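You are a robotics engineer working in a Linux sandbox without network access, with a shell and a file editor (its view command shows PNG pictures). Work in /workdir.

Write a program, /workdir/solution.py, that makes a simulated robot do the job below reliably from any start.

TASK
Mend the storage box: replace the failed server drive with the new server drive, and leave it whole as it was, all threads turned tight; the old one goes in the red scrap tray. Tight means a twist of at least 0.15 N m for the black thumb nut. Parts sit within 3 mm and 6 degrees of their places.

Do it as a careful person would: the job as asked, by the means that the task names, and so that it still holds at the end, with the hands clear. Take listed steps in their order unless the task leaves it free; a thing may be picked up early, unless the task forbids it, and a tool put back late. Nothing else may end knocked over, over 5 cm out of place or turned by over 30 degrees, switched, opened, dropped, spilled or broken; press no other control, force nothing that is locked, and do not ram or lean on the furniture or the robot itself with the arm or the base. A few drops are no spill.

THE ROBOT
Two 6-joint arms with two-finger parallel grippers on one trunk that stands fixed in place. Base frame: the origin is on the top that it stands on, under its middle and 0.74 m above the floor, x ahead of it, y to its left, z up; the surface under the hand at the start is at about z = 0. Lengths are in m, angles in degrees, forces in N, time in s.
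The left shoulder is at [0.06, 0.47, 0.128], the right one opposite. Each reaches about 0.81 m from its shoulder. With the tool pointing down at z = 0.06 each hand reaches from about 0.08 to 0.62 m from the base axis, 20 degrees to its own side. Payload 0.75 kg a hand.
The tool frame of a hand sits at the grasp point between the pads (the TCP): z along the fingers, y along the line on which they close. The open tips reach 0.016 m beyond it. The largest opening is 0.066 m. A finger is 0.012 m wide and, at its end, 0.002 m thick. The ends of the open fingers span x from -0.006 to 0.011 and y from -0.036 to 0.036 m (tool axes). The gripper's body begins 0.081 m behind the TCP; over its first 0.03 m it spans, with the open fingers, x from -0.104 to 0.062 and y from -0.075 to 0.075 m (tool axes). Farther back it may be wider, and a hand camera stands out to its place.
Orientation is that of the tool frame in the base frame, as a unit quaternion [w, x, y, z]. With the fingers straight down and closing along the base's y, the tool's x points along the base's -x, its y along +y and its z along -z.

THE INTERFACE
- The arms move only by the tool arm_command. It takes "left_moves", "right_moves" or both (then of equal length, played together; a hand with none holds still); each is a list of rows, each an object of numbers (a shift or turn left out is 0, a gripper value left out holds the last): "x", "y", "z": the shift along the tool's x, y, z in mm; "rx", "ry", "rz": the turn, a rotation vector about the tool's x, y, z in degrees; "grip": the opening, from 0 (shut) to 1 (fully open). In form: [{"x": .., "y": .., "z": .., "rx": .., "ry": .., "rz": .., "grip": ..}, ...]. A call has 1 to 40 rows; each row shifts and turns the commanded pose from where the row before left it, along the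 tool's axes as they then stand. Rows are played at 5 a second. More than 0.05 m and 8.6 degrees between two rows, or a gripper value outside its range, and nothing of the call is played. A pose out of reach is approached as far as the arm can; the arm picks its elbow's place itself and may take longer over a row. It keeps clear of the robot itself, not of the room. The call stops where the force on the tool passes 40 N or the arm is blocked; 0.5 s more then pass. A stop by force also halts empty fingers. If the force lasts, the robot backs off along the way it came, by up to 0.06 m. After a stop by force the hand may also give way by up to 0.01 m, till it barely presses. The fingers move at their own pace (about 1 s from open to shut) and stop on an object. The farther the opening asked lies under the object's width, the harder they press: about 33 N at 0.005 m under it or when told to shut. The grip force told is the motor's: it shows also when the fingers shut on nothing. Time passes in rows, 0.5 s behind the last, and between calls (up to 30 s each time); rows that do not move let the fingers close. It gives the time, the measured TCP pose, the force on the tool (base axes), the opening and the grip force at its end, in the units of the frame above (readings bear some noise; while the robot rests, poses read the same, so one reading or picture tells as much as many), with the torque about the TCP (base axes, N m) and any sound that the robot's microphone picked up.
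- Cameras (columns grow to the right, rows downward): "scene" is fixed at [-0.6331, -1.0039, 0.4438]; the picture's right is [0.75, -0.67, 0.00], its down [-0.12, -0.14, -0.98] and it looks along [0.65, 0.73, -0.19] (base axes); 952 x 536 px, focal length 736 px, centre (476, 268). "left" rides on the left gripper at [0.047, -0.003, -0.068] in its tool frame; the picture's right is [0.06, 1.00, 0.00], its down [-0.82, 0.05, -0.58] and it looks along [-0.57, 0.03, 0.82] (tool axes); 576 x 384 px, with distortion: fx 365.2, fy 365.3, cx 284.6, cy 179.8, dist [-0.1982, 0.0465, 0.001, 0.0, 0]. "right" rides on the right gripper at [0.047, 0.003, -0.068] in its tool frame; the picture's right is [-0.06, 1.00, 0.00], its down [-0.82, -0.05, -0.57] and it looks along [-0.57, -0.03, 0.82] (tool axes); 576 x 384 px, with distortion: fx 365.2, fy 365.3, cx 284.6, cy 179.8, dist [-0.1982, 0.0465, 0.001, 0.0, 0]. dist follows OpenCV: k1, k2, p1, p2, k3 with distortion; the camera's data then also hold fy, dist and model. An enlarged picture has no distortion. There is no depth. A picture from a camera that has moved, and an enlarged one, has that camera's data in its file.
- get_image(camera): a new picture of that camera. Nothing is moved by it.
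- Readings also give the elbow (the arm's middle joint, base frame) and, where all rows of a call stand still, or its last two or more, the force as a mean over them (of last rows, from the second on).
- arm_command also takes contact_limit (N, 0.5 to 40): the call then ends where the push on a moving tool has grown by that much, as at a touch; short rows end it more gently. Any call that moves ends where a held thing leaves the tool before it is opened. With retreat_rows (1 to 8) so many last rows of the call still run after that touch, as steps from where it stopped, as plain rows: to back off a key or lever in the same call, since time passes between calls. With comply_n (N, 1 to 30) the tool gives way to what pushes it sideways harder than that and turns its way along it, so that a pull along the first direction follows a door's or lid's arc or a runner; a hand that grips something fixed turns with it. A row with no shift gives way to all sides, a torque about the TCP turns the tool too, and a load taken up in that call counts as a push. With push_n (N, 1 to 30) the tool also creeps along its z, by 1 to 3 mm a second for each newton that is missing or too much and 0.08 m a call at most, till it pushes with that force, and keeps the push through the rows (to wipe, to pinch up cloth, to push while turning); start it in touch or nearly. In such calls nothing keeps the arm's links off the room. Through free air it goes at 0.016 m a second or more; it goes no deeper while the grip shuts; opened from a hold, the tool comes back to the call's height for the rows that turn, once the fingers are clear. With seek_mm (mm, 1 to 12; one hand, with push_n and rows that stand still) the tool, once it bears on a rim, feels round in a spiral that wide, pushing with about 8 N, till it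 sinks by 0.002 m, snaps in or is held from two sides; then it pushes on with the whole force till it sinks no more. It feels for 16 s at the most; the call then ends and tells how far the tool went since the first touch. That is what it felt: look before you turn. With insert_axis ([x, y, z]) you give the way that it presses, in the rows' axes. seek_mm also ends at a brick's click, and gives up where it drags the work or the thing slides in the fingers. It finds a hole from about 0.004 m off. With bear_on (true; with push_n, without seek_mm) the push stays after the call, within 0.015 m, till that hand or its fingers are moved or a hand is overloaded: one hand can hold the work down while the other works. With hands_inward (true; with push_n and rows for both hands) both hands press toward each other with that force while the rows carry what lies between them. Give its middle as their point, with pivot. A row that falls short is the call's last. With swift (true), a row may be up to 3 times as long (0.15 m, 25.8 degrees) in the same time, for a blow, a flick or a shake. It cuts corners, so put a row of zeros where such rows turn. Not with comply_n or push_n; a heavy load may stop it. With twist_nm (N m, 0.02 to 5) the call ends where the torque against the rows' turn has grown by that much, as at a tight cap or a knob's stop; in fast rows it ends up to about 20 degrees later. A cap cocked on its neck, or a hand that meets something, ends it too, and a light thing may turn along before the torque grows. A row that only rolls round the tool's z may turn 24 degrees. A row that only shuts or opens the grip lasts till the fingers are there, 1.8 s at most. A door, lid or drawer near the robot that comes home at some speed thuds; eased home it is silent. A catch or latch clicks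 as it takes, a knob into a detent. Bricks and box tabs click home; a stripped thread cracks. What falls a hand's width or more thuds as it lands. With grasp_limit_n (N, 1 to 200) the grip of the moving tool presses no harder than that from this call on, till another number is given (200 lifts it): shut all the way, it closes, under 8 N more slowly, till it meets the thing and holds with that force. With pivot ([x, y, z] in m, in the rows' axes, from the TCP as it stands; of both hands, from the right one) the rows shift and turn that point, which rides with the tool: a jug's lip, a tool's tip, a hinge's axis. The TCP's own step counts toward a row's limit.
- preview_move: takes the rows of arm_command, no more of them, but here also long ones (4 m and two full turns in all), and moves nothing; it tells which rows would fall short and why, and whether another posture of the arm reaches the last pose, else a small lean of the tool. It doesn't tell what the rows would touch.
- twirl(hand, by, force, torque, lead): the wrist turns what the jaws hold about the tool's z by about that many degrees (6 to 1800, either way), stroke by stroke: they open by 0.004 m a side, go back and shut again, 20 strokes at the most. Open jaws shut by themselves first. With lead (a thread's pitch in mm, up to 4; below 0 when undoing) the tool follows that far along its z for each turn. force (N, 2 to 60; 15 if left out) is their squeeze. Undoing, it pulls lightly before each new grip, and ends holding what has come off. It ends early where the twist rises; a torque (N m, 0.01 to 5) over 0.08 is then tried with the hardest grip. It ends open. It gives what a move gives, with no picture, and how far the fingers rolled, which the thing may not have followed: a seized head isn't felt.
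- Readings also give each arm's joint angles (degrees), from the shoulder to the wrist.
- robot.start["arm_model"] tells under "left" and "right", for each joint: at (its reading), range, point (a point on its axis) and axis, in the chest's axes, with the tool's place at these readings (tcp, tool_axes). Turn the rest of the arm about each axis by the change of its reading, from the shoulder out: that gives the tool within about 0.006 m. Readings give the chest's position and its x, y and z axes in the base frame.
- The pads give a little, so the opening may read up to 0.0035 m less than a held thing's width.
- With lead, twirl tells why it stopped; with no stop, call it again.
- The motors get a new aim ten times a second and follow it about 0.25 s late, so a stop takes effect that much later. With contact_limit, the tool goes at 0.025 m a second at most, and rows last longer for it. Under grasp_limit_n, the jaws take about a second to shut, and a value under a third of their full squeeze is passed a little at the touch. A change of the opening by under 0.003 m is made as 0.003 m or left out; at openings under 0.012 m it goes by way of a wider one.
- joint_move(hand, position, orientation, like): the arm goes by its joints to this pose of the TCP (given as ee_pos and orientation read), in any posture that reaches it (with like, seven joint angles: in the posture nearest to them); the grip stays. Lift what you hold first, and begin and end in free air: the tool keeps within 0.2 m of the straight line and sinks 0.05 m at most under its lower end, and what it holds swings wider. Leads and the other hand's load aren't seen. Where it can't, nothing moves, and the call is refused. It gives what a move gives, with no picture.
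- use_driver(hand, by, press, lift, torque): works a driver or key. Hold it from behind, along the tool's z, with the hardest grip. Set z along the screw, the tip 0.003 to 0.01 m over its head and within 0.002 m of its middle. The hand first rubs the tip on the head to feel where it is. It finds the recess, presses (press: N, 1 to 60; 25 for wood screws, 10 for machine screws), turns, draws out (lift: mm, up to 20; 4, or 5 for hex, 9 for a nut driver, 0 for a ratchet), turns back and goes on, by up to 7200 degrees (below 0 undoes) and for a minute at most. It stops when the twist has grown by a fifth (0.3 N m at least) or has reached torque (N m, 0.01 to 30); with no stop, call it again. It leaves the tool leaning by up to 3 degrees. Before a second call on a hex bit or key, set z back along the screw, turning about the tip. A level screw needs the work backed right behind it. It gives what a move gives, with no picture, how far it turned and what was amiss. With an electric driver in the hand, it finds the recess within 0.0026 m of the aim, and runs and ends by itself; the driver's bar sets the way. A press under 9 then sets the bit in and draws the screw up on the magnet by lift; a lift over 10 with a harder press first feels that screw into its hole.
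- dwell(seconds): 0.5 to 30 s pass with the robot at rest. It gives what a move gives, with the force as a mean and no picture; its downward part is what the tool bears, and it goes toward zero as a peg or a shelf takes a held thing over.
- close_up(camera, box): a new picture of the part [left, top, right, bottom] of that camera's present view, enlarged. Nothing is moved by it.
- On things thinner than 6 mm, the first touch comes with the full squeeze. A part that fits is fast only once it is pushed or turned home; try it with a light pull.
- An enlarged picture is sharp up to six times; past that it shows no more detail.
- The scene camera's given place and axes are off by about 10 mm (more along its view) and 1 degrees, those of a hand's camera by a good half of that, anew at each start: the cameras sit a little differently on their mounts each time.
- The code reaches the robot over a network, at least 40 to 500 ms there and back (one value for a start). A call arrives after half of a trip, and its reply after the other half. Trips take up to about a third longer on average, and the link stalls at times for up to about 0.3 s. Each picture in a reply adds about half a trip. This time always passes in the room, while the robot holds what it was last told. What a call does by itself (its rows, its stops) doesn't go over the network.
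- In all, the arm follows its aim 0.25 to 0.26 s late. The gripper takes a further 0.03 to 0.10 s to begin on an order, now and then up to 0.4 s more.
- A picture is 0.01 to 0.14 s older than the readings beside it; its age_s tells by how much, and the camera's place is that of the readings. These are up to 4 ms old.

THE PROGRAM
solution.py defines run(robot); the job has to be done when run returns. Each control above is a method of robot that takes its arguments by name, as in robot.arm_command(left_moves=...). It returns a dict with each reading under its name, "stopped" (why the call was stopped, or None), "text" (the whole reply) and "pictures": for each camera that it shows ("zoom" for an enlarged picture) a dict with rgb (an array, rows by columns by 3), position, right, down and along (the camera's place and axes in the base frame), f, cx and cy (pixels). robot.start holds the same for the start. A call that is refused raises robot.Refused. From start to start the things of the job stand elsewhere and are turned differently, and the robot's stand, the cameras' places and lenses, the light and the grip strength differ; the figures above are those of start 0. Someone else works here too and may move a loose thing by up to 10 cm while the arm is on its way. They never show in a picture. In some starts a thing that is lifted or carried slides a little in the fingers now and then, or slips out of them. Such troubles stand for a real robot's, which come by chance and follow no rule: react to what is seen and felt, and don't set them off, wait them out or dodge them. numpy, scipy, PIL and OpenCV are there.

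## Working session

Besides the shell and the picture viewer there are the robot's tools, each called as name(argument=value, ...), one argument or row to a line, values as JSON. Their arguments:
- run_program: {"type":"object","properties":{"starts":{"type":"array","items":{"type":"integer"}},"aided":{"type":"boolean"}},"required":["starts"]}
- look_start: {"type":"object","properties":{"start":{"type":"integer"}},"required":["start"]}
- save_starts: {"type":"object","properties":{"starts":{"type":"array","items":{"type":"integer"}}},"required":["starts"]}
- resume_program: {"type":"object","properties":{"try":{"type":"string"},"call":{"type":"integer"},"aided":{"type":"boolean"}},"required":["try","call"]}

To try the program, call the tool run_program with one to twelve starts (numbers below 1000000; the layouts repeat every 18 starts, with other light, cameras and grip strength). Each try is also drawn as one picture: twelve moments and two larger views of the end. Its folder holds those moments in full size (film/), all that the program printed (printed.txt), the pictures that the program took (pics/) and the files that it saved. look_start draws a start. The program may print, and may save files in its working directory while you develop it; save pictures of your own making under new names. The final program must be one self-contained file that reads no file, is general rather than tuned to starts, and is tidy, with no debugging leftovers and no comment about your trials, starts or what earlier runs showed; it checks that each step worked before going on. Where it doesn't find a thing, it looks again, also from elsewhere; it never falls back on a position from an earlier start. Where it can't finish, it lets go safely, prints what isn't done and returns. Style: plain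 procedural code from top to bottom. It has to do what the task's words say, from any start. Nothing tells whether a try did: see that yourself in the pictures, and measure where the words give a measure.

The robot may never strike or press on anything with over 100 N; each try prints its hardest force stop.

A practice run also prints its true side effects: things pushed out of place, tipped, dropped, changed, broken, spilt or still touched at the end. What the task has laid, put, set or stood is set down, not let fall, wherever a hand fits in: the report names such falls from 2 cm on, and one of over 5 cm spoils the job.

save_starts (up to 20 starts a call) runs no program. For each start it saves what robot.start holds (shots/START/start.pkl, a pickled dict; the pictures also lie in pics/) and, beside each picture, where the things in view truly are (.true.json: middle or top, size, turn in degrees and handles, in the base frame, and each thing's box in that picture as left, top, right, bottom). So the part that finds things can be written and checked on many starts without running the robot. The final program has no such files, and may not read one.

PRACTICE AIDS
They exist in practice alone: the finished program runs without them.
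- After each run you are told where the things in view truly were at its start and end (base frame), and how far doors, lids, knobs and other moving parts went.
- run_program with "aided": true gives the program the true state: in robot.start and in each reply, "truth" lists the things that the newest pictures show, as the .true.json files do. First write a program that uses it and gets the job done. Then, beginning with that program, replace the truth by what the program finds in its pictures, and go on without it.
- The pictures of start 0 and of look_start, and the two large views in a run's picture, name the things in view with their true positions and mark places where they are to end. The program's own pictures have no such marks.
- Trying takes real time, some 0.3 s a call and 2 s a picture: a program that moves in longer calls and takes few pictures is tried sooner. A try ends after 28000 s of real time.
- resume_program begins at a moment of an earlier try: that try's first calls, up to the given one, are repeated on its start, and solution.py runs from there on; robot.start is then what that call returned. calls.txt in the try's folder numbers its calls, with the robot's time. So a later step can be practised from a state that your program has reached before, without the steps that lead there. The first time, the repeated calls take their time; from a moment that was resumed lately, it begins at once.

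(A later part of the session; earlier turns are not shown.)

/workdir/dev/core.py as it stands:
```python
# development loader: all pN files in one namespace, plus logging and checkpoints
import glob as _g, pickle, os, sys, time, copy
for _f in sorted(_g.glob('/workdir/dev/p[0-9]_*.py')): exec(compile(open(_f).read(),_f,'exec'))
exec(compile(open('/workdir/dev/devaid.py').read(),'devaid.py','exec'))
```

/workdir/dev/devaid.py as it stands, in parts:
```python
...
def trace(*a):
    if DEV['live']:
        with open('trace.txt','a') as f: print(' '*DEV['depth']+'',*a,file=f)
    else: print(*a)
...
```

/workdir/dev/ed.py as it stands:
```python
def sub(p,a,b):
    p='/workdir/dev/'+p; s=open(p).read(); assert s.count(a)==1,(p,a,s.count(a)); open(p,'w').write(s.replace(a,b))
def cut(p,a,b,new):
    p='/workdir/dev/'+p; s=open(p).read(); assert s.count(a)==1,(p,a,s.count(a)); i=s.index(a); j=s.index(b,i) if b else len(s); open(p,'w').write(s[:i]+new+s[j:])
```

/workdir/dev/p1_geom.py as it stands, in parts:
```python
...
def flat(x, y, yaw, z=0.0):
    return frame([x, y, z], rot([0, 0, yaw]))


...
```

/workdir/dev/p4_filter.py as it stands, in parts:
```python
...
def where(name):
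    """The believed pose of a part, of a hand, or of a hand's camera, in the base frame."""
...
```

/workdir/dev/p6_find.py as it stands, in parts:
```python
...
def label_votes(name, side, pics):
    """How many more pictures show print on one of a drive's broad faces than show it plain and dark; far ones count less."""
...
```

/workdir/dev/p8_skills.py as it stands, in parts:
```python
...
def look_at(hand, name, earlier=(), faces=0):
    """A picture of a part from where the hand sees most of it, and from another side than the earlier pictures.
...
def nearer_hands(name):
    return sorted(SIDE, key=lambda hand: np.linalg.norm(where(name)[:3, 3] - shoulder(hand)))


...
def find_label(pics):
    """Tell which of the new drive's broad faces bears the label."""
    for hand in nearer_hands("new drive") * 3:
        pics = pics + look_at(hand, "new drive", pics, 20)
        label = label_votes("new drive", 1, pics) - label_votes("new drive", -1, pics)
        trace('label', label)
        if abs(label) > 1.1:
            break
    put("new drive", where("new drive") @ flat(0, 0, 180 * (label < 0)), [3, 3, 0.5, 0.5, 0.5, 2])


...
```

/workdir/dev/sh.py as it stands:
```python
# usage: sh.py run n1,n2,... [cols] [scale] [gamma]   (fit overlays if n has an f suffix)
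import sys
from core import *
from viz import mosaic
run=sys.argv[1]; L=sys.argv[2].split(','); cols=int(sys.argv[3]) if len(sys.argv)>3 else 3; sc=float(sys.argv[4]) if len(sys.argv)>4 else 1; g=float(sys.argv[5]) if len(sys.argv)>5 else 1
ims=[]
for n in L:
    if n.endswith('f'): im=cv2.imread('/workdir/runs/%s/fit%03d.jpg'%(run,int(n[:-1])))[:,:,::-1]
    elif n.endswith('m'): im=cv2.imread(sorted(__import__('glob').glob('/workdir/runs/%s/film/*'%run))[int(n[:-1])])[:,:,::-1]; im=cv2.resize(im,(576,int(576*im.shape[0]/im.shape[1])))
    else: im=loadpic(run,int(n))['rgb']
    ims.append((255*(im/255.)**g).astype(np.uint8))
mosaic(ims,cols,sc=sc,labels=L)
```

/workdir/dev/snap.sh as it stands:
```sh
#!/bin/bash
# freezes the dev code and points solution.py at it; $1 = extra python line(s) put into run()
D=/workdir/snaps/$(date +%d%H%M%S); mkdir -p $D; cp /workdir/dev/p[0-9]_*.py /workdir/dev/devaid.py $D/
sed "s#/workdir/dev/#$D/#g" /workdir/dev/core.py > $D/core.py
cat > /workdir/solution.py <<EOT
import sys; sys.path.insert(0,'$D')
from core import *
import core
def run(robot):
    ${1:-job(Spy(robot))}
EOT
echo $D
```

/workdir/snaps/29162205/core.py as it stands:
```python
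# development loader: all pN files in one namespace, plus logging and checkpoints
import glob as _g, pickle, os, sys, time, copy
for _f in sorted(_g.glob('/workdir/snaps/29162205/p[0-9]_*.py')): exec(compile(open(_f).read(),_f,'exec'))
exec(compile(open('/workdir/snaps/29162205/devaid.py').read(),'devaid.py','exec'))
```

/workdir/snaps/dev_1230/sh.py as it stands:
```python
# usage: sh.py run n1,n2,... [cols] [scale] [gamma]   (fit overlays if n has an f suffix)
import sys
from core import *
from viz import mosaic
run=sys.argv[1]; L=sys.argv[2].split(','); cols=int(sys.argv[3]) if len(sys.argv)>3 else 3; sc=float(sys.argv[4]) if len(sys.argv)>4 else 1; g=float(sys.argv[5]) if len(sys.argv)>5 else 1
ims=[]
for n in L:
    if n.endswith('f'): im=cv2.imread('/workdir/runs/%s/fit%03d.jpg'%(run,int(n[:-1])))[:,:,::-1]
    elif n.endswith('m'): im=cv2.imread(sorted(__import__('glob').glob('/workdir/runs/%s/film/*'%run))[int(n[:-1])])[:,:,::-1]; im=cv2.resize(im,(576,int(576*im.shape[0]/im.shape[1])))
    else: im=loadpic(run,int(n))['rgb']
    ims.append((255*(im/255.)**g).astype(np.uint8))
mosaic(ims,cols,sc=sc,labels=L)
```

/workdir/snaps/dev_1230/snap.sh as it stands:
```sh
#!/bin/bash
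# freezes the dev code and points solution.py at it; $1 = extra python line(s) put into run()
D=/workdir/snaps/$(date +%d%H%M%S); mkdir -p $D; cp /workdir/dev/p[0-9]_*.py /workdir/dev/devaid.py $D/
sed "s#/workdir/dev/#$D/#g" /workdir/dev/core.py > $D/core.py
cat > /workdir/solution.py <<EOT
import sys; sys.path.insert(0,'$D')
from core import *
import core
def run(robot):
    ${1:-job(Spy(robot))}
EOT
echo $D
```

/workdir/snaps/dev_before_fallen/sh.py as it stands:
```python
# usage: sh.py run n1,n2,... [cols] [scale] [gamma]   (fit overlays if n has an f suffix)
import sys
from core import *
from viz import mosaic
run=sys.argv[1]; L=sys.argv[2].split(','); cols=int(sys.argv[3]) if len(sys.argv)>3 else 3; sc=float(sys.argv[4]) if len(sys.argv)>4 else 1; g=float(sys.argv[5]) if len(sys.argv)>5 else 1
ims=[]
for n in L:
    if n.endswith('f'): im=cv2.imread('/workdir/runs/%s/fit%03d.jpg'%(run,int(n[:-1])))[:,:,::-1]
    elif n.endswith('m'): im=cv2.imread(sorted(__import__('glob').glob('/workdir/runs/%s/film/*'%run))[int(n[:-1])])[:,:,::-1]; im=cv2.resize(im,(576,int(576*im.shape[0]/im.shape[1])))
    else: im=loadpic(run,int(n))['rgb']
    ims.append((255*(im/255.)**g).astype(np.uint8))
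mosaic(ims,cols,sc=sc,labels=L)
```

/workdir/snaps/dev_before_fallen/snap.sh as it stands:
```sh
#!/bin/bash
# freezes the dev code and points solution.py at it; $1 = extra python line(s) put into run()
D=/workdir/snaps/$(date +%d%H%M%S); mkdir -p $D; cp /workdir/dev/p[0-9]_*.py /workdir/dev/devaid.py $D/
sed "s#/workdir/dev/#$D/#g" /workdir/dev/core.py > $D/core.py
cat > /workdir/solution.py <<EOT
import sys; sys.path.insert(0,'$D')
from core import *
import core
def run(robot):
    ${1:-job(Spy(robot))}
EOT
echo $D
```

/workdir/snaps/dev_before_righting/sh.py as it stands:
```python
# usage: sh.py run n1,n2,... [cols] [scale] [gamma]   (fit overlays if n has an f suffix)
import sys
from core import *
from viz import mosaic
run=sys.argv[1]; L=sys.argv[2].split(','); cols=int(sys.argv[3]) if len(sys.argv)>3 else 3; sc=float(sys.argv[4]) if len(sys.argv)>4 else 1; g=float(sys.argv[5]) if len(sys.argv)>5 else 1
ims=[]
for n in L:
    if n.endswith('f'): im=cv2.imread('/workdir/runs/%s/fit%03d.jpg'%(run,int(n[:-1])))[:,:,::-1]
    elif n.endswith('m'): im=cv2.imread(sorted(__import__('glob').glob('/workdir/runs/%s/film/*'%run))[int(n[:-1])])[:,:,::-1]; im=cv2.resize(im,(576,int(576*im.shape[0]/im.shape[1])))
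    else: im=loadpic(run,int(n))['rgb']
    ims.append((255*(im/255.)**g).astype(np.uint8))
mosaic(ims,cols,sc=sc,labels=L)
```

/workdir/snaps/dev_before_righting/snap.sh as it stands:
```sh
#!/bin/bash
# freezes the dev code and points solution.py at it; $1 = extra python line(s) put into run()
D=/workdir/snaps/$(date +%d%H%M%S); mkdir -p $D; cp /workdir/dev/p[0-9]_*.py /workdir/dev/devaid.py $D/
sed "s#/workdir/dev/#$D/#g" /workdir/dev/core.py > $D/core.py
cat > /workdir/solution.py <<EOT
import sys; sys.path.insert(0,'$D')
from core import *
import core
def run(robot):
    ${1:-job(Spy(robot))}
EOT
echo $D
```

```bash
cd /workdir/dev; export OMP_NUM_THREADS=1
python3 - <<'E'
from ed import sub,cut
sub('p8_skills.py','''    for hand in nearer_hands("new drive") * 3:
        pics = pics + look_at(hand, "new drive", pics, 20)
        label = label_votes("new drive", 1, pics) - label_votes("new drive", -1, pics)
        trace('label', label)
        if abs(label) > 1.1:
            break
    put("new drive", where("new drive") @ flat(0, 0, 180 * (label < 0)), [3, 3, 0.5, 0.5, 0.5, 2])
''','''    name, close = "new drive", []
    for hand in nearer_hands(name) * 3:
        for pic in look_at(hand, name, close, 20):
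            close.append(pic)
            pics = pics + [dict(pic, eye=inv(where(hand + " camera")))] if see(pic, name) else pics
        label = label_votes(name, 1, pics) - label_votes(name, -1, pics)
        trace('label', label)
        if abs(label) > 0.9:
            break
    put(name, where(name) @ flat(0, 0, 180 * (label < 0)), [3, 3, 0.5, 0.5, 0.5, 2])
''')
E
awk '/STEP 11/,/STEP 12/' ../runs/060_start120/trace.txt | cut -c1-170 | grep -v "pic \|guess" | head -50
```

```text
 ==== STEP 11 putting on the clamp bar #429 t980
 > fetch bar . #429
  = choose_grasp bar (412 -640 1 y-30 t0) -> right (0 0 18 y180 t0) (187 -47 116 y-66 t0)  #429
  > locate bar right #429
   = travel left (260 460 320 y177 t0) -> None [-2.   1.1 -0.9] F[-1.6  0.4 -0.5] w65.5 #430
    = line right (194 -64 336 y-156 t0) -> None [-1.4 -0.4  2.1] F[-2.8 -7.3 -6.1] w24.5 #431
    = line right (395 -637 172 y180 t15) -> None [ 0.8 -3.9 -1.1] F[ 0.8 -0.7  0.1] w66.1 #433
   = travel right (395 -637 172 y180 t15) -> None [ 0.8 -3.9 -1.1] F[ 0.8 -0.7  0.1] w66.1 #433
  = choose_grasp bar (412 -639 1 y-30 t0) -> right (0 0 18 y180 t0) (187 -47 116 y-66 t0)  #434
  > pick right bar (0 0 18 y180 t0) #434
   > reach_for right bar (0 0 18 y180 t0) #434
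     = line right (412 -639 69 y150 t0) -> None [ 1.6 -0.2  0.6] F[ 1.5 -0.6 -0.5] w40.0 #436
    = travel right (412 -639 69 y150 t0) -> None [ 1.6 -0.2  0.6] F[ 1.5 -0.6 -0.5] w40.0 #436
    = line right (411 -640 42 y150 t0) -> None [-0.7 -0.4  0.9] F[-2.   1.7 -2. ] w40.0 #438
    = settle right . -> 0.7341 [-0.7 -0.4  0.9  0.   0.1 -0.1] #438
    = line right (411 -640 20 y150 t0) -> None [2.5 1.4 0.3] F[-0.6  1.4 -0.2] w40.0 #440
    = settle right . -> 0.9666 [-0.2 -1.   0.4  0.1  0.3 -0.1] #441
   = close_on right bar -> None F[-1.2 -0.2  0. ] w23.0 #443
    [444 STOPPED] stopped in row 6 (right hand): the held thing left the tool; the commanded pose is now the measured one
    [444 arm_command] stopped in row 6 (right hand): the held thing left the tool; the commanded pose is now the measured one
 TROUBLE the bar has slipped out of the fingers ['put_on', 'g', 'fetch', 'g', 'pick', 'g', 'line', 'play', 'command', 'command']
 TRUTH trouble chassis[ 4  1 -1] hood[-3  2  0] bridge[-1  4  0] bar[ 9 10  0] tray[-1  2 -1] old drive[-2  2 -1] new drive[4 2 0] left nut[-2  5  0] right nut[ -223 -101
 > free_hands #445
   = line right (411 -641 186 y150 t0) -> None [-0.6 -0.9 -1.5] F[ 3.1 -1.8  1.1] w7.9 #447
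  = travel right (260 -460 320 y-177 t0) -> None [-3.8  1.7 -0.2] F[-0.8 -0.7 -1.3] w65.7 #448
 > recover bar #448
  > find_fallen bar #448
   = travel right (372 -647 291 y-160 t15) -> None [ 1.6 -0.2 -3.2] F[-3.2  1.2 -2.1] w65.7 #449
   = travel right (300 -819 200 y-120 t25) -> None [-1.9 -0.9 -2.8] F[-1.   3.9 -2.6] w65.7 #451
   = travel right (254 -499 200 y140 t25) -> None [ 1.  -0.8 -2.6] F[ 0.1 -1.9 -0.7] w65.7 #453
   = travel right (428 -772 261 y-80 t5) -> None [ 2.2 -2.8 -3.9] F[ 1.6 -3.5  1.6] w65.7 #455
   likely [(245, np.float64(1.0), True), (243, np.float64(1.0), False), (189, np.float64(0.0), False), (137, np.float64(-0.8), False), (106, np.float64(-1.0), False), (15
   FOUND bar [p117 ok t1/0 e7] [0.402, -0.65, 0.007]
 ==== STEP 11 putting on the clamp bar #456 t1052
 > fetch bar . #456
  = choose_grasp bar (409 -647 0 y150 t1) -> right (0 0 18 y-0 t0) (185 -48 116 y-67 t0)  #456
  > locate bar right #456
   = travel right (414 -663 172 y-60 t15) -> None [-1.6  2.2 -2.5] F[ 0.1 -0.6 -0.4] w65.7 #457
  = choose_grasp bar (407 -647 0 y150 t1) -> right (0 0 18 y-0 t0) (185 -47 116 y-67 t0)  #458
  > pick right bar (0 0 18 y-0 t0) #458
   > reach_for right bar (0 0 18 y-0 t0) #458
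     = line right (407 -647 69 y150 t1) -> None [ 2.  -2.1  1.8] F[ 1.1 -0.6 -0.5] w39.8 #460
    = travel right (407 -647 69 y150 t1) -> None [ 2.  -2.1  1.8] F[ 1.1 -0.6 -0.5] w39.8 #460
    = line right (407 -647 41 y150 t1) -> None [-0.3  0.1  0.4] F[-2.3  1.1 -0.8] w39.8 #462
    = settle right . -> 0.3183 [-0.3  0.1  0.4 -0.1 -0.1  0. ] #462
    = line right (406 -647 19 y150 t1) -> None [ 0.7 -0.4  0.3] F[-2.1  1.1  0. ] w39.8 #464
    = settle right . -> 0.6905 [ 0.7 -0.4  0.3 -0.1  0.   0. ] #464
   = close_on right bar -> None F[-1.9  1.8  0.4] w23.0 #466
   = line right (407 -647 59 y150 t1) -> None [-0.4 -0.1 -1.3] F[-0.1 -0.5 -0.8] w23.0 #467
   = check_hold bar . -> None off seat [ 637.2  -35.6  -78.1   -1.     0.6 -143.2] #468
```

```bash
cd /workdir; dev/snap.sh
```

```text
/workdir/snaps/29170105
```

run_program(
  starts=[122,123,124,125,126,127,128,129,130,131,132,133],
  aided=true,
)

```text
start 122: the program ran to its end; ended at 1543 s after 767 calls; force stops 0; side effects: none; picture: runs/061_start122/film.png
truly, at the start (base frame, m): storage box chassis middle [0.278, -0.048, 0.079], turned -98.0 degrees; storage box hood middle [0.278, -0.048, 0.125], turned -98.0 degrees; new server drive middle [0.158, -0.195, 0.054], turned -90.0 degrees; black thumb nut middle [0.291, 0.041, 0.158], turned -98.0 degrees; black thumb nut middle [0.266, -0.137, 0.158], turned -98.0 degrees; scrap tray top [0.237, 0.192, 0.004], turned 2.0 degrees; red scrap tray middle [0.237, 0.192, 0.018], turned 2.0 degrees; leaflet middle [0.548, -0.227, 0.133], turned -106.0 degrees
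truly, at the end (base frame, m): storage box chassis middle [0.278, -0.047, 0.079], turned -98.0 degrees; storage box hood middle [0.277, -0.047, 0.125], turned -98.0 degrees; black thumb nut middle [0.291, 0.042, 0.158], turned -40.0 degrees; black thumb nut middle [0.265, -0.137, 0.159], turned -167.0 degrees; failed server drive middle [0.219, 0.156, 0.054], turned 2.0 degrees; red scrap tray middle [0.237, 0.193, 0.018], turned 2.0 degrees; leaflet middle [0.548, -0.227, 0.133], turned -106.0 degrees
The box is mended.

start 123: the program ran to its end; ended at 1559 s after 741 calls; force stops 0; side effects: none; picture: runs/061_start123/film.png
truly, at the start (base frame, m): storage box chassis middle [0.224, -0.052, 0.079], turned -116.0 degrees; storage box hood middle [0.224, -0.052, 0.125], turned -116.0 degrees; new server drive middle [0.258, -0.245, 0.054], turned -90.0 degrees; black thumb nut middle [0.263, 0.029, 0.158], turned -116.0 degrees; black thumb nut middle [0.185, -0.133, 0.158], turned -116.0 degrees; scrap tray top [0.293, 0.245, 0.004], turned -90.0 degrees; red scrap tray middle [0.293, 0.245, 0.018], turned -90.0 degrees; leaflet middle [0.538, -0.4, 0.133], turned -104.0 degrees
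truly, at the end (base frame, m): storage box chassis middle [0.224, -0.052, 0.079], turned -116.0 degrees; storage box hood middle [0.223, -0.052, 0.125], turned -116.0 degrees; black thumb nut middle [0.262, 0.029, 0.158], turned -104.0 degrees; black thumb nut middle [0.185, -0.133, 0.159], turned 172.0 degrees; failed server drive middle [0.294, 0.244, 0.054], turned -90.0 degrees; scrap tray top [0.294, 0.244, 0.004], turned -90.0 degrees; leaflet middle [0.538, -0.4, 0.133], turned -104.0 degrees; red scrap tray middle [0.294, 0.244, 0.018], turned -90.0 degrees
The box is mended.

start 124: the program ran to its end; ended at 1940 s after 938 calls; force stops 1, the hardest at 44 N; side effects: none; picture: runs/061_start124/film.png
truly, at the start (base frame, m): storage box chassis middle [0.276, -0.109, 0.079], turned -123.0 degrees; storage box hood middle [0.276, -0.109, 0.125], turned -123.0 degrees; new server drive middle [0.208, -0.345, 0.054], turned -90.0 degrees; black thumb nut middle [0.325, -0.033, 0.158], turned -123.0 degrees; black thumb nut middle [0.227, -0.185, 0.158], turned -123.0 degrees; scrap tray top [0.243, 0.145, 0.004], turned -90.0 degrees; leaflet middle [0.589, -0.359, 0.133], turned -84.0 degrees
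truly, at the end (base frame, m): storage box chassis middle [0.275, -0.112, 0.079], turned -124.0 degrees; storage box hood middle [0.275, -0.111, 0.125], turned -124.0 degrees; black thumb nut middle [0.326, -0.038, 0.158], turned -93.0 degrees; black thumb nut middle [0.224, -0.186, 0.158], turned -142.0 degrees; leaflet middle [0.589, -0.359, 0.133], turned -84.0 degrees; red scrap tray middle [0.243, 0.145, 0.018], turned -90.0 degrees
step 15 #705 Trouble: the right nut has slipped out of the fingers
[p180 ok t179/0 e4] [p193 ok t91/90 e5] [p206 ok t0/0 e4] The box is mended.

start 125: the program ran to its end; ended at 1368 s after 760 calls; force stops 0; side effects: none; picture: runs/061_start125/film.png
truly, at the start (base frame, m): storage box chassis middle [0.193, -0.048, 0.079], turned -111.0 degrees; storage box hood middle [0.193, -0.048, 0.125], turned -111.0 degrees; new server drive middle [0.108, -0.245, 0.054], turned -90.0 degrees; black thumb nut middle [0.225, 0.036, 0.158], turned -111.0 degrees; black thumb nut middle [0.161, -0.132, 0.158], turned -111.0 degrees; scrap tray top [0.143, 0.245, 0.004], turned -90.0 degrees; leaflet middle [0.453, -0.325, 0.133], turned -99.0 degrees; red scrap tray middle [0.143, 0.245, 0.018], turned -90.0 degrees
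truly, at the end (base frame, m): storage box chassis middle [0.192, -0.047, 0.079], turned -110.0 degrees; storage box hood middle [0.191, -0.047, 0.125], turned -111.0 degrees; black thumb nut middle [0.223, 0.037, 0.158], turned -59.0 degrees; black thumb nut middle [0.16, -0.131, 0.159], turned 162.0 degrees; failed server drive middle [0.142, 0.243, 0.054], turned -45.0 degrees; scrap tray top [0.143, 0.245, 0.004], turned -90.0 degrees; leaflet middle [0.453, -0.325, 0.133], turned -99.0 degrees; red scrap tray middle [0.143, 0.245, 0.018], turned -90.0 degrees
The box is mended.

start 126: the program ran to its end; ended at 1069 s after 501 calls; force stops 5, the hardest at 40 N; side effects: none; picture: runs/061_start126/film.png
truly, at the start (base frame, m): storage box chassis middle [0.154, 0.017, 0.079], turned -76.0 degrees; storage box hood middle [0.154, 0.017, 0.125], turned -76.0 degrees; new server drive middle [0.158, -0.245, 0.054], turned -90.0 degrees; black thumb nut middle [0.132, 0.105, 0.158], turned -76.0 degrees; black thumb nut middle [0.176, -0.07, 0.158], turned -76.0 degrees; red scrap tray middle [0.193, 0.245, 0.018], turned -90.0 degrees; leaflet middle [0.457, -0.28, 0.133], turned -93.0 degrees
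truly, at the end (base frame, m): storage box chassis middle [0.198, -0.056, 0.079], turned -43.0 degrees; orange clamp bar middle [0.199, -0.057, 0.123], turned -43.0 degrees; fan bridge middle [0.445, -0.679, 0.009], turned -179.0 degrees; storage box hood middle [0.444, 0.337, 0.056], turned 0.0 degrees; server drive middle [0.159, -0.019, 0.066], turned -43.0 degrees; server drive middle [0.185, -0.044, 0.066], turned -43.0 degrees; new server drive middle [0.211, -0.069, 0.066], turned -43.0 degrees; server drive middle [0.238, -0.093, 0.066], turned -43.0 degrees; black thumb nut middle [0.275, -0.679, 0.008], turned -69.0 degrees; failed server drive middle [0.191, 0.245, 0.054], turned -90.0 degrees; leaflet middle [0.457, -0.28, 0.133], turned -93.0 degrees; red scrap tray middle [0.193, 0.245, 0.018], turned -90.0 degrees
step 12 #456 Trouble: the bridge has slipped out of the fingers
[p126 ok t6/6 e5] Trouble: the right arm was stopped: stopped in row 6 (right hand): the force on the tool passed its limit at 40 N (the readings are from after the stop); the commanded pose is now the measured one
Trouble: the right arm was stopped: stopped in row 5 (right hand): the force on the tool passed its limit at 40 N (the readings are from after the stop); the commanded pose is now the measured one
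Trouble: the right arm was stopped: stopped in row 6 (right hand): the force on the tool passed its limit at 40 N (the readings are from after the stop); the commanded pose is now the measured one
Trouble: the right arm was stopped: stopped in row 5 (right hand): the force on the tool passed its limit at 40 N (the readings are from after the stop); the commanded pose is now the measured one
Trouble: the right arm was stopped: stopped in row 5 (right hand): the force on the tool passed its limit at 40 N (the readings are from after the stop); the commanded pose is now the measured one
Not done: putting on the fan bridge, putting on the hood, tightening the left nut, tightening the right nut, drawing back the hands

start 127: the program ran to its end; ended at 1532 s after 798 calls; force stops 0; side effects: none; picture: runs/061_start127/film.png
truly, at the start (base frame, m): storage box chassis middle [0.199, -0.046, 0.079], turned -81.0 degrees; storage box hood middle [0.199, -0.046, 0.125], turned -81.0 degrees; new server drive middle [0.158, -0.245, 0.054], turned -90.0 degrees; black thumb nut middle [0.185, 0.043, 0.158], turned -81.0 degrees; black thumb nut middle [0.212, -0.135, 0.158], turned -81.0 degrees; scrap tray top [0.193, 0.245, 0.004], turned -90.0 degrees; leaflet middle [0.51, -0.297, 0.133], turned -104.0 degrees; red scrap tray middle [0.193, 0.245, 0.018], turned -90.0 degrees
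truly, at the end (base frame, m): storage box chassis middle [0.199, -0.046, 0.079], turned -81.0 degrees; storage box hood middle [0.198, -0.046, 0.125], turned -81.0 degrees; black thumb nut middle [0.185, 0.043, 0.158], turned -35.0 degrees; black thumb nut middle [0.212, -0.135, 0.158], turned -180.0 degrees; failed server drive middle [0.195, 0.245, 0.054], turned -90.0 degrees; scrap tray top [0.193, 0.245, 0.004], turned -90.0 degrees; leaflet middle [0.51, -0.297, 0.133], turned -104.0 degrees; red scrap tray middle [0.193, 0.245, 0.018], turned -90.0 degrees
step 11 #460 Trouble: the bar has slipped out of the fingers
[p122 ok t0/0 e10] The box is mended.

start 128: the program ran to its end; ended at 1520 s after 774 calls; force stops 0; side effects: none; picture: runs/061_start128/film.png
truly, at the start (base frame, m): storage box chassis middle [0.211, -0.114, 0.079], turned -58.0 degrees; storage box hood middle [0.211, -0.114, 0.125], turned -58.0 degrees; black thumb nut middle [0.163, -0.038, 0.158], turned -58.0 degrees; black thumb nut middle [0.259, -0.19, 0.158], turned -58.0 degrees; scrap tray top [0.243, 0.145, 0.004], turned -90.0 degrees; leaflet middle [0.574, -0.297, 0.133], turned -111.0 degrees
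truly, at the end (base frame, m): storage box chassis middle [0.207, -0.116, 0.079], turned -56.0 degrees; storage box hood middle [0.206, -0.117, 0.125], turned -56.0 degrees; black thumb nut middle [0.156, -0.042, 0.158], turned -29.0 degrees; black thumb nut middle [0.257, -0.191, 0.159], turned -115.0 degrees; failed server drive middle [0.208, 0.124, 0.054], turned 0.0 degrees; leaflet middle [0.574, -0.297, 0.133], turned -111.0 degrees; red scrap tray middle [0.243, 0.145, 0.018], turned -90.0 degrees
The box is mended.

start 129: the program ran to its end; ended at 1619 s after 801 calls; force stops 0; side effects: none; picture: runs/061_start129/film.png
truly, at the start (base frame, m): storage box chassis middle [0.113, 0.199, 0.079], turned -82.0 degrees; storage box hood middle [0.113, 0.199, 0.125], turned -82.0 degrees; new server drive middle [0.258, -0.045, 0.054], turned -90.0 degrees; black thumb nut middle [0.1, 0.288, 0.158], turned -82.0 degrees; black thumb nut middle [0.125, 0.11, 0.158], turned -82.0 degrees; scrap tray top [0.33, 0.337, 0.004], turned -89.0 degrees; red scrap tray middle [0.33, 0.337, 0.018], turned -89.0 degrees; leaflet middle [0.461, -0.166, 0.133], turned -75.0 degrees
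truly, at the end (base frame, m): storage box chassis middle [0.113, 0.2, 0.079], turned -82.0 degrees; storage box hood middle [0.112, 0.2, 0.125], turned -82.0 degrees; black thumb nut middle [0.101, 0.289, 0.158], turned -39.0 degrees; black thumb nut middle [0.125, 0.111, 0.158], turned 172.0 degrees; failed server drive middle [0.329, 0.337, 0.054], turned -89.0 degrees; scrap tray top [0.33, 0.337, 0.004], turned -89.0 degrees; red scrap tray middle [0.33, 0.337, 0.018], turned -89.0 degrees; leaflet middle [0.461, -0.166, 0.133], turned -75.0 degrees
The box is mended.

start 130: the program ran to its end; ended at 1547 s after 773 calls; force stops 0; side effects: none; picture: runs/061_start130/film.png
truly, at the start (base frame, m): storage box chassis middle [0.222, -0.031, 0.079], turned -152.0 degrees; storage box hood middle [0.222, -0.031, 0.125], turned -152.0 degrees; new server drive middle [0.158, -0.245, 0.054], turned -90.0 degrees; black thumb nut middle [0.301, 0.01, 0.158], turned -152.0 degrees; black thumb nut middle [0.142, -0.073, 0.158], turned -152.0 degrees; scrap tray top [0.193, 0.245, 0.004], turned -90.0 degrees; leaflet middle [0.562, -0.26, 0.133], turned -77.0 degrees; red scrap tray middle [0.193, 0.245, 0.018], turned -90.0 degrees
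truly, at the end (base frame, m): storage box chassis middle [0.221, -0.03, 0.079], turned -151.0 degrees; storage box hood middle [0.221, -0.029, 0.125], turned -151.0 degrees; black thumb nut middle [0.3, 0.013, 0.158], turned -96.0 degrees; black thumb nut middle [0.142, -0.073, 0.159], turned 124.0 degrees; failed server drive middle [0.192, 0.245, 0.054], turned -90.0 degrees; scrap tray top [0.193, 0.245, 0.004], turned -90.0 degrees; red scrap tray middle [0.193, 0.245, 0.018], turned -90.0 degrees; leaflet middle [0.562, -0.26, 0.133], turned -77.0 degrees
The box is mended.

start 131: the program ran to its end; ended at 1526 s after 783 calls; force stops 0; side effects: none; picture: runs/061_start131/film.png
truly, at the start (base frame, m): storage box chassis middle [0.161, -0.027, 0.079], turned -82.0 degrees; storage box hood middle [0.161, -0.027, 0.125], turned -82.0 degrees; new server drive middle [0.258, -0.195, 0.054], turned -90.0 degrees; black thumb nut middle [0.148, 0.062, 0.158], turned -82.0 degrees; black thumb nut middle [0.174, -0.116, 0.158], turned -82.0 degrees; scrap tray top [0.36, 0.135, 0.004], turned -180.0 degrees; leaflet middle [0.494, -0.255, 0.133], turned -76.0 degrees; red scrap tray middle [0.36, 0.135, 0.018], turned -180.0 degrees
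truly, at the end (base frame, m): storage box chassis middle [0.161, -0.027, 0.079], turned -82.0 degrees; storage box hood middle [0.16, -0.027, 0.125], turned -82.0 degrees; black thumb nut middle [0.148, 0.062, 0.158], turned -61.0 degrees; black thumb nut middle [0.175, -0.116, 0.158], turned -168.0 degrees; failed server drive middle [0.381, 0.102, 0.054], turned 136.0 degrees; scrap tray top [0.36, 0.135, 0.004], turned -180.0 degrees; leaflet middle [0.494, -0.255, 0.133], turned -76.0 degrees
The box is mended.

start 132: the program ran to its end; ended at 1506 s after 773 calls; force stops 0; side effects: none; picture: runs/061_start132/film.png
truly, at the start (base frame, m): storage box chassis middle [0.146, -0.011, 0.079], turned -74.0 degrees; storage box hood middle [0.146, -0.011, 0.125], turned -74.0 degrees; new server drive middle [0.108, -0.245, 0.054], turned -90.0 degrees; black thumb nut middle [0.121, 0.075, 0.158], turned -74.0 degrees; black thumb nut middle [0.171, -0.098, 0.158], turned -74.0 degrees; red scrap tray middle [0.143, 0.245, 0.018], turned -90.0 degrees; leaflet middle [0.396, -0.327, 0.133], turned -98.0 degrees
truly, at the end (base frame, m): storage box chassis middle [0.145, -0.011, 0.079], turned -74.0 degrees; storage box hood middle [0.145, -0.01, 0.125], turned -74.0 degrees; black thumb nut middle [0.121, 0.076, 0.158], turned -48.0 degrees; black thumb nut middle [0.17, -0.097, 0.158], turned -168.0 degrees; failed server drive middle [0.142, 0.243, 0.054], turned -90.0 degrees; leaflet middle [0.396, -0.327, 0.133], turned -98.0 degrees; red scrap tray middle [0.143, 0.245, 0.018], turned -90.0 degrees
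step 13 #489 Trouble: the hood isn't where it was
The box is mended.

start 133: the program ran to its end; ended at 1556 s after 758 calls; force stops 0; side effects: none; picture: runs/061_start133/film.png
truly, at the start (base frame, m): storage box chassis middle [0.182, 0.002, 0.079], turned -46.0 degrees; storage box hood middle [0.182, 0.002, 0.125], turned -46.0 degrees; new server drive middle [0.258, -0.145, 0.054], turned -90.0 degrees; black thumb nut middle [0.119, 0.067, 0.158], turned -46.0 degrees; black thumb nut middle [0.244, -0.062, 0.158], turned -46.0 degrees; scrap tray top [0.334, 0.23, 0.004], turned -98.0 degrees; red scrap tray middle [0.334, 0.23, 0.018], turned -98.0 degrees; leaflet middle [0.519, -0.181, 0.133], turned -71.0 degrees
truly, at the end (base frame, m): storage box chassis middle [0.181, 0.002, 0.079], turned -47.0 degrees; storage box hood middle [0.181, 0.001, 0.125], turned -47.0 degrees; black thumb nut middle [0.119, 0.067, 0.158], turned -7.0 degrees; black thumb nut middle [0.243, -0.063, 0.158], turned -149.0 degrees; failed server drive middle [0.332, 0.23, 0.054], turned -97.0 degrees; red scrap tray middle [0.335, 0.23, 0.018], turned -98.0 degrees; leaflet middle [0.519, -0.181, 0.133], turned -71.0 degrees
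The box is mended.
```

```bash
cd /workdir; awk '/STEP 12/,0' runs/061_start126/trace.txt | cut -c1-175 | grep -v "guess\|arm_command\]\|likely" | head -95
```

```text
 ==== STEP 12 putting on the fan bridge #441 t904
 > fetch bridge . #441
  = choose_grasp bridge (348 579 0 y0 t0) -> left (0 0 20 y180 t0) (160 17 131 y-75 t0)  #441
  > locate bridge left #441
   = travel right (260 -460 320 y-177 t0) -> None [ 0.9  0.6 -6.3] F[ 1.4 -0.1  0.2] w65.6 #442
   = travel left (316 516 159 y-120 t5) -> None [-2.6 -2.4 -5.8] F[-2.4 -0.3 -0.4] w66.0 #443
   pic 121 l bridge 0.94 n206 e0.89 [-0.1  0.  -0.   0.1 -0.2  0.1] 
  = choose_grasp bridge (348 579 0 y0 t0) -> left (0 0 20 y180 t0) (160 17 131 y-75 t0)  #444
  > pick left bridge (0 0 20 y180 t0) #444
   > reach_for left bridge (0 0 20 y180 t0) #444
     = line left (348 579 70 y-180 t0) -> None [ 0.7  2.  -0.7] F[ 1.8  1.4 -1.7] w66.0 #446
    = travel left (348 579 70 y-180 t0) -> None [ 0.7  2.  -0.7] F[ 1.8  1.4 -1.7] w66.0 #446
    pic 122 l bridge 0.96 n180 e0.95 [-0.2 -0.2 -0.2  0.   0.2  0. ] 
    = line left (348 579 42 y-180 t0) -> None [ 0.8 -0.6  0.5] F[-0.1 -1.6 -1.7] w66.0 #448
    = settle left . -> 0.7666 [ 0.8 -0.6  0.5 -0.1 -0.1  0. ] #448
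    pic 123 l bridge 0.90 n207 e0.81 [ 0.6 -0.2 -0.   0.   0.1 -0.1] 
    = line left (349 579 20 y-180 t0) -> None [-0.7 -0.1  1.1] F[-1.1 -0.6 -0.9] w66.0 #450
    = settle left . -> 0.9472 [ 0.2  0.5  0.9  0.2 -0.4  0.1] #451
    pic 124 l bridge 0.90 n237 e0.87 [-0.3  0.1  0.   0.1  0.   0. ] 
   = close_on left bridge -> None F[-2.  -0.9 -0.9] w49.2 #453
   = line left (349 579 61 y-180 t0) -> None [1.5 1.1 1.5] F[1.8 1.6 0.5] w49.2 #454
    pic 125 l bridge 0.90 n209 e0.87 [-0.1  0.4  0.   0.1  0.1  0. ] 
    pic 125 l bridge 0.90 n208 e0.87 [-0.1  0.4  0.   0.1  0.1  0. ] 
   = check_hold bridge . -> None off seat [-497.7  324.9  -88.9    0.6    0.    75.9] #455
  [456 STOPPED] stopped in row 35 (left hand): the held thing left the tool; the commanded pose is now the measured one
 TROUBLE the bridge has slipped out of the fingers ['put_on', 'g', 'travel', 'swing', 'play', 'command', 'command']
 TRUTH trouble chassis[6 0 0] hood[5 2 0] bridge[-16  -7   2] TILT6 at [0.176, 0.026, 0.138] bar[5 0 1] tray[ 4  0 -1] old drive[ 6  0 -1] new drive[6 0 0] left nut[ 5  2 -1] 
 > free_hands #457
  = travel left (260 460 320 y177 t0) -> None [-1.   3.4 -3.2] F[-0.3 -0.7  0.3] w66.0 #459
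 > recover bridge #459
  > find_fallen bridge #459
   = travel left (190 227 334 y80 t25) -> None [ 3.3 -1.7 -3.8] F[ 2.1 -3.1  1.7] w66.0 #460
   = travel left (317 159 334 y40 t25) -> None [0.7 0.9 0. ] F[-2.3  1.3 -1.5] w66.0 #462
   = travel left (117 225 334 y100 t25) -> None [-0.7  1.5 -0.4] F[ 0.2  0.5 -0.5] w66.0 #464
   = travel left (259 205 334 y60 t25) -> None [ 0.1 -2.9 -2.2] F[-0.5  0.   0. ] w66.0 #466
   pic 126 l chassis 0.47 n80 e0.47 [ 0.5  0.  -0.2  0.   0.1  0.1] REJECTED
   pic 127 l chassis 0.46 n99 e0.44 [-0.3 -0.2 -0.4  0.   0.1 -0.2] REJECTED
   pic 128 l chassis 0.65 n99 e0.66 [ 0.7  0.   0.4 -0.1 -0.  -0.2] REJECTED
   pic 129 l chassis 0.45 n92 e0.45 [-0.6  1.  -1.1  0.1  0.1 -0.1] REJECTED
   pic 126 l bridge 0.73 n92 e0.69 [ 0.6  1.1  0.4  1.3 -0.4  0.5] 
   pic 127 l bridge 0.79 n113 e0.71 [ 2.9 -0.5  2.3  0.6 -0.6 -0.1] 
   pic 128 l bridge 0.82 n124 e0.82 [-1.  -0.1  2.3  0.9 -0.3 -0.3] 
   pic 129 l bridge 0.87 n127 e0.80 [ 0.2  0.   0.   0.8 -0.2  0.2] 
   pic 126 l bridge 0.86 n122 e0.82 [-0.1  0.1 -0.4  0.6 -0.1  0. ] 
   pic 127 l bridge 0.88 n126 e0.83 [ 0.4  0.1 -0.1  0.4 -0.1  0.1] 
   pic 128 l bridge 0.88 n134 e0.89 [-0.5  0.2  1.   0.4 -0.  -0.2] 
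   pic 129 l bridge 0.89 n131 e0.83 [ 0.1 -0.1 -0.   0.3 -0.1  0.1] 
   pic 126 l bridge 0.73 n92 e0.70 [-0.6 -1.1  0.3 -1.4  0.4  0.4] 
   pic 127 l bridge 0.79 n114 e0.71 [-2.9  0.6  2.4 -0.6  0.6 -0.1] 
   pic 128 l bridge 0.82 n122 e0.82 [ 1.   0.1  2.3 -0.9  0.3 -0.3] 
   pic 129 l bridge 0.87 n128 e0.81 [-0.3 -0.   0.1 -0.8  0.2  0.2] 
   pic 126 l bridge 0.88 n125 e0.83 [ 0.1 -0.1 -0.4 -0.6  0.1  0. ] 
   pic 127 l bridge 0.88 n128 e0.83 [-0.4 -0.1 -0.1 -0.4  0.1  0.1] 
   pic 128 l bridge 0.88 n133 e0.88 [ 0.5 -0.2  1.  -0.4  0.  -0.2] 
   pic 129 l bridge 0.89 n131 e0.83 [-0.1  0.1 -0.  -0.3  0.1  0.1] 
   pic 126 l bridge 0.87 n52 e0.83 [10.9  1.7  3.7 10.6 -8.  -0.3] 
   pic 127 l bridge 0.78 n48 e0.68 [ 3.5  0.1 -3.4 -2.4  1.6  0.5] 
   pic 128 l bridge 0.83 n51 e0.71 [ 1.1  1.6 -2.9 -0.1  0.2  0.5] 
   pic 129 l bridge 0.84 n62 e0.82 [ 1.7  0.5 -0.9 -0.3 -0.1 -0.1] 
   pic 126 l bridge 0.88 n58 e0.87 [ 0.1  0.2  0.1  0.2 -0.2 -0. ] 
   pic 127 l bridge 0.81 n53 e0.80 [ 0.9  0.1 -0.5 -0.4  0.2  0. ] 
   pic 128 l bridge 0.87 n57 e0.81 [ 0.3 -0.1 -0.8  0.1 -0.   0.2] 
   pic 129 l bridge 0.83 n61 e0.81 [ 0.3  0.3 -0.3 -0.1 -0.1 -0.1] 
   pic 126 l bridge 0.83 n97 e0.71 [ 8.1 -0.8  9.8 10.   8.5  0.6] 
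   pic 127 l bridge 0.83 n113 e0.78 [ 9.3 -3.5  9.5 -1.6 -1.8 -0.5] 
   pic 128 l bridge 0.90 n134 e0.88 [-0.4 -1.4  3.6  0.  -0.1 -0.5] 
   pic 129 l bridge 0.94 n141 e0.93 [ 0.6 -0.4  1.   0.   0.1  0.2] 
   pic 126 l bridge 0.93 n134 e0.91 [-0.1 -0.2 -0.1  0.1  0.1  0.1] 
   pic 127 l bridge 0.85 n124 e0.78 [ 0.8 -0.1  0.6 -0.1 -0.1  0. ] 
   pic 128 l bridge 0.90 n136 e0.89 [-0.  -0.2  0.9  0.1  0.  -0.2] 
   pic 129 l bridge 0.95 n144 e0.93 [ 0.1 -0.2  0.4  0.   0.   0.1] 
   pic 126 l bridge 0.72 n32 e0.55 [-5.5  3.6 12.6 -0.1  1.7 -2.8] 
   pic 127 l bridge 0.77 n53 e0.75 [-0.5  6.8 -2.8 -0.1 -0.5 -0.2] 
   pic 128 l bridge 0.54 n33 e0.51 [-0.6 -2.1 -0.9  0.1 -0.4  0.2] REJECTED
   pic 129 l bridge 0.60 n39 e0.41 [ 0.2  0.8 -0.3 -0.1  0.1 -0.2] 
   pic 126 l bridge 0.56 n24 e0.53 [-0.8 -2.8  0.4  0.2 -0.2 -0.1] 
   pic 127 l bridge 0.76 n49 e0.73 [ 0.1  2.8 -0.6 -0.1 -0.1 -0. ] 
   pic 128 l bridge 0.47 n28 e0.44 [-0.1 -1.8 -0.8  0.2 -0.1 -0. ] REJECTED
   pic 129 l bridge 0.58 n38 e0.41 [ 0.3  0.3 -0.3 -0.1  0.  -0.1] 
   pic 126 l bridge 0.29 n15 e0.32 [ 0.3  1.8  4.  -0.  -2.7  3.9] REJECTED
   pic 127 l bridge 0.27 n15 e0.34 [ 9.1 -0.6  0.5 -0.1 -5.5  8.2] REJECTED
   pic 128 l bridge 0.44 n24 e0.40 [ 0.8  0.8  4.8 -0.1 -2.7  4.1] REJECTED
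   pic 129 l bridge 0.30 n15 e0.31 [ 1.5 -2.3  1.1  0.2 -5.2  7.5] REJECTED
   pic 126 l bridge 0.27 n13 e0.28 [ 0.7  1.9  3.9 -0.  -2.7  3.8] REJECTED
   pic 127 l bridge 0.31 n17 e0.42 [ 9.2 -0.5  0.1 -0.  -5.7  8.4] REJECTED
   pic 128 l bridge 0.46 n25 e0.40 [ 0.8  0.9  4.9 -0.2 -2.8  4.2] REJECTED
   pic 129 l bridge 0.30 n15 e0.31 [ 1.6 -4.   0.6  0.1 -5.4  8.1] REJECTED
   pic 126 l bridge 0.55 n29 e0.58 [ 0.8  6.1  0.2  0.4 -0.2  6.2] REJECTED
   pic 127 l bridge 0.52 n29 e0.57 [ 3.6  0.1  3.  -0.  -0.   4.8] REJECTED
   pic 128 l bridge 0.67 n45 e0.61 [-2.1  7.9 -1.6  0.1 -0.5  6.9] 
   pic 129 l bridge 0.60 n43 e0.56 [ 7.7  0.5 -4.3  0.5  1.  -0.4] 
   pic 126 l bridge 0.55 n36 e0.59 [ 0.2  0.3  0.   0.3 -0.1 -0.1] 
   pic 127 l bridge 0.54 n35 e0.55 [ 1.4  0.4 -0.4  0.3  0.4 -0. ] REJECTED
   pic 128 l bridge 0.78 n58 e0.63 [ 1.   0.1 -1.1  0.5  0.1  0.1] 
   pic 129 l bridge 0.63 n46 e0.58 [ 0.5  0.1  0.   0.3  0.1 -0.2] 
```

```bash
cd /workdir; grep -n -B8 -A4 "passed its limit" runs/061_start124/trace.txt | cut -c1-175 | grep -v "arm_command\]" | head -30
```

```text
860-  = travel right (229 -184 197 y29 t0) -> None [-1.9 -1.6  8. ] F[-1.  -2.  -2.4] w22.4 #701
861-   pic 170 r right nut 0.91 n59 e0.86 [ 0.1 -0.1 -0.1 -0.   0.1 -0. ] 
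862-   pic 170 r right nut 0.92 n60 e0.86 [ 0.1 -0.1 -0.1 -0.   0.1  0. ] 
863-   pic 170 r chassis 0.93 n68 e0.89 [ 1.   0.4  0.2  0.  -0.1  0.1] 
864-  = check_hold right nut . -> None off seat [  1.8  -0.8  33.8   1.7  -0.2 -28.4] #702
865-  = line right (229 -184 181 y29 t0) -> None [-0.1 -0.   0.3] F[-0.3 -0.1 -1.4] w22.4 #703
866-  = settle right . -> 0.8363 [-0.1 -0.   1.3 -0.2 -0.1  0.3] #703
867-  = line right (229 -184 177 y29 t0) -> None [0.7 0.5 1. ] F[-1.  -1.5 -0.7] w22.4 #704
868:  [705 STOPPED] stopped in row 3 (right hand): the force on the tool passed its limit at 44 N (the readings are from after the stop); the commanded pose is now the measure
870- TROUBLE the right nut has slipped out of the fingers ['screw_on', 'g', 'start_nut', 'play', 'command', 'command']
871- TRUTH trouble chassis[ 1  4 -1] hood[ 2  4 -1] bridge[1 5 0] tray[-2  1 -1] left nut[-1  6  0] right nut[-50 -35   5] at [0.282, -0.148, 0.159]
872- > free_hands #706
```

```bash
cd /workdir; awk '/FOUND bridge/,0' runs/061_start126/trace.txt | cut -c1-165 | grep -v "guess\|arm_command\]\|likely" | head -40; cd dev; export OMP_NUM_THREADS=1; python3 sh.py 061_start126 126,128,129,130,131,132 3 0.8 0.7
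```

```text
   FOUND bridge [p126 ok t6/6 e5] [0.176, 0.026, 0.138]
  = choose_pinch bridge -> right (-2 -0 20 y0 t0) 0.05  #467
  > pick right bridge (-2 -0 20 y0 t0) #467
   > reach_for right bridge (-2 -0 20 y0 t0) #467
    = travel left (260 460 320 y177 t0) -> None [-1.6  0.4 -1.6] F[-1.   0.7 -0.4] w66.0 #468
     = line right (187 25 187 y120 t6) -> None [ 0.9  2.1 -4. ] F[3.1 9.  3.2] w65.6 #470
    = travel right (187 25 187 y120 t6) -> None [ 0.9  2.1 -4. ] F[3.1 9.  3.2] w65.6 #470
    pic 130 r bridge 0.91 n190 e0.85 [ 1.5 -0.2  2.3 -0.2 -0.3 -0.1] 
    = line right (185 25 170 y119 t6) -> None [-0.7  0.1 -1.9] F[-0.8  0.8 -0.8] w65.6 #472
    = settle right . -> 0.9475 [-0.7  0.1 -1.9 -0.3 -0.  -0.2] #472
    pic 131 r bridge 0.90 n206 e0.79 [ 0.7 -0.1  0.  -0.2 -0.2 -0.1] 
    = line right (183 25 148 y119 t6) -> None [ 1.6 -0.6  1. ] F[ 0.8 -0.6 -0.3] w65.6 #474
    = settle right . -> 0.5982 [ 0.6  0.1 -0.   0.2  0.1 -0.3] #475
    pic 132 r bridge 0.88 n240 e0.86 [-0.3  0.3  0.  -0.1 -0.  -0.1] 
   = close_on right bridge -> None F[ 1.1  2.3 -0.3] w49.2 #477
   = line right (183 25 188 y119 t6) -> None [  0.2  -1.2 -26.5] F[  0.3   3.7 -19.4] w49.2 #478
    pic 133 r bridge 0.88 n198 e0.79 [ 0.6 -0.5  2.3 -1.3  4.1 -0.2] 
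    pic 133 r bridge 0.88 n197 e0.80 [ 0.6 -0.5  2.2 -1.6  4.2 -0.2] 
    pic 133 r chassis 0.75 n82 e0.71 [ 1.3 -2.2  1.1 -0.1 -0.1 -0.1] 
   = check_hold bridge . -> None off seat [  -2.5   23.5   11.     8.6   -8.5 -164.7] #479
  = free_spot right bridge -> (450 -680 0 y0 t0)  #479
  > set_down right bridge (450 -680 0 y0 t0) #479
    = line right (184 24 208 y119 t8) -> None [ 1.   0.8 -6.2] F[ -2.1  -8.4 -25.2] w49.2 #480
    [481 STOPPED] stopped in row 6 (right hand): the force on the tool passed its limit at 40 N (the readings are from after the stop); the commanded pose is now the
 > free_hands #481
  = free_spot right bridge -> (450 -680 0 y0 t0)  #481
  > set_down right bridge (450 -680 0 y0 t0) #481
    = line right (243 4 178 y127 t12) -> None [-7.8  4.  -0.5] F[  0.3   0.9 -21.4] w49.2 #482
    [483 STOPPED] stopped in row 5 (right hand): the force on the tool passed its limit at 40 N (the readings are from after the stop); the commanded pose is now the
 > free_hands #483
  = free_spot right bridge -> (450 -680 0 y0 t0)  #483
  > set_down right bridge (450 -680 0 y0 t0) #483
    [484 STOPPED] stopped in row 6 (right hand): the force on the tool passed its limit at 40 N (the readings are from after the stop); the commanded pose is now the
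 > free_hands #484
  = free_spot right bridge -> (450 -680 0 y0 t0)  #484
  > set_down right bridge (450 -680 0 y0 t0) #484
    = line right (235 3 173 y147 t17) -> None [ 1.8  2.3 -9.8] F[ 0.7 -1.9 -7.7] w49.2 #485
    [486 STOPPED] stopped in row 5 (right hand): the force on the tool passed its limit at 40 N (the readings are from after the stop); the commanded pose is now the
 > free_hands #486
  = free_spot right bridge -> (450 -680 0 y0 t0)  #486
```

```bash
cd /workdir; sed -n 846,859p runs/061_start124/trace.txt | cut -c1-150; grep -n "^70[1-6]\b" runs/061_start124/calls.txt | cut -c1-420
```

```text
      = line right (228 -741 70 y180 t0) -> None [ 1.9 -0.6  1.3] F[ 0.   1.  -1.9] w40.0 #687
     = travel right (228 -741 70 y180 t0) -> None [ 1.9 -0.6  1.3] F[ 0.   1.  -1.9] w40.0 #687
     pic 166 r right nut 0.97 n67 e0.95 [ 1.5 -0.7  0.9 -0.1 -0.1 -0.1] 
     = line right (229 -741 42 y180 t0) -> None [ 1.1 -1.8  1.6] F[ 0.6 -0.2 -0.6] w40.0 #689
     = settle right . -> 0.5302 [ 0.3 -0.5  1.1  0.3 -0.1  0.1] #691
     pic 167 r right nut 0.92 n81 e0.88 [-0.1  0.3  0.5 -0.  -0.1  0. ] 
     = line right (229 -741 20 y180 t0) -> None [-1.9  1.3 -1.2] F[-0.9  2.  -1.3] w40.0 #693
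     = settle right . -> 0.5913 [ 0.1 -0.4  0.6 -0.  -0.1  0.2] #695
     pic 168 r right nut 0.83 n91 e0.80 [ 0.1  0.   0.4 -0.  -0.1 -0. ] 
    = close_on right right nut -> None F[ 1.5 -1.5  0.4] w22.4 #697
    = line right (230 -742 61 y180 t0) -> None [-0.7 -0.6  1.6] F[ 0.1 -1.   0.3] w22.4 #698
     pic 169 r right nut 0.89 n58 e0.83 [ 0.2 -1.2 -0.2 -0.   0.1  0. ] 
     pic 169 r right nut 0.89 n58 e0.83 [ 0.3 -1.2 -0.2 -0.2  0.4  0. ] 
    = check_hold right nut . -> None off seat [ 471.5  300.5 -108.4    0.2   -0.5  122.3] #699
701:701 1440.1 s arm_command
702:702 1440.2 s get_image
703:703 1443.2 s arm_command
704:704 1444.5 s arm_command
705:705 1445.6 s arm_command
706:706 1445.8 s get_image
```

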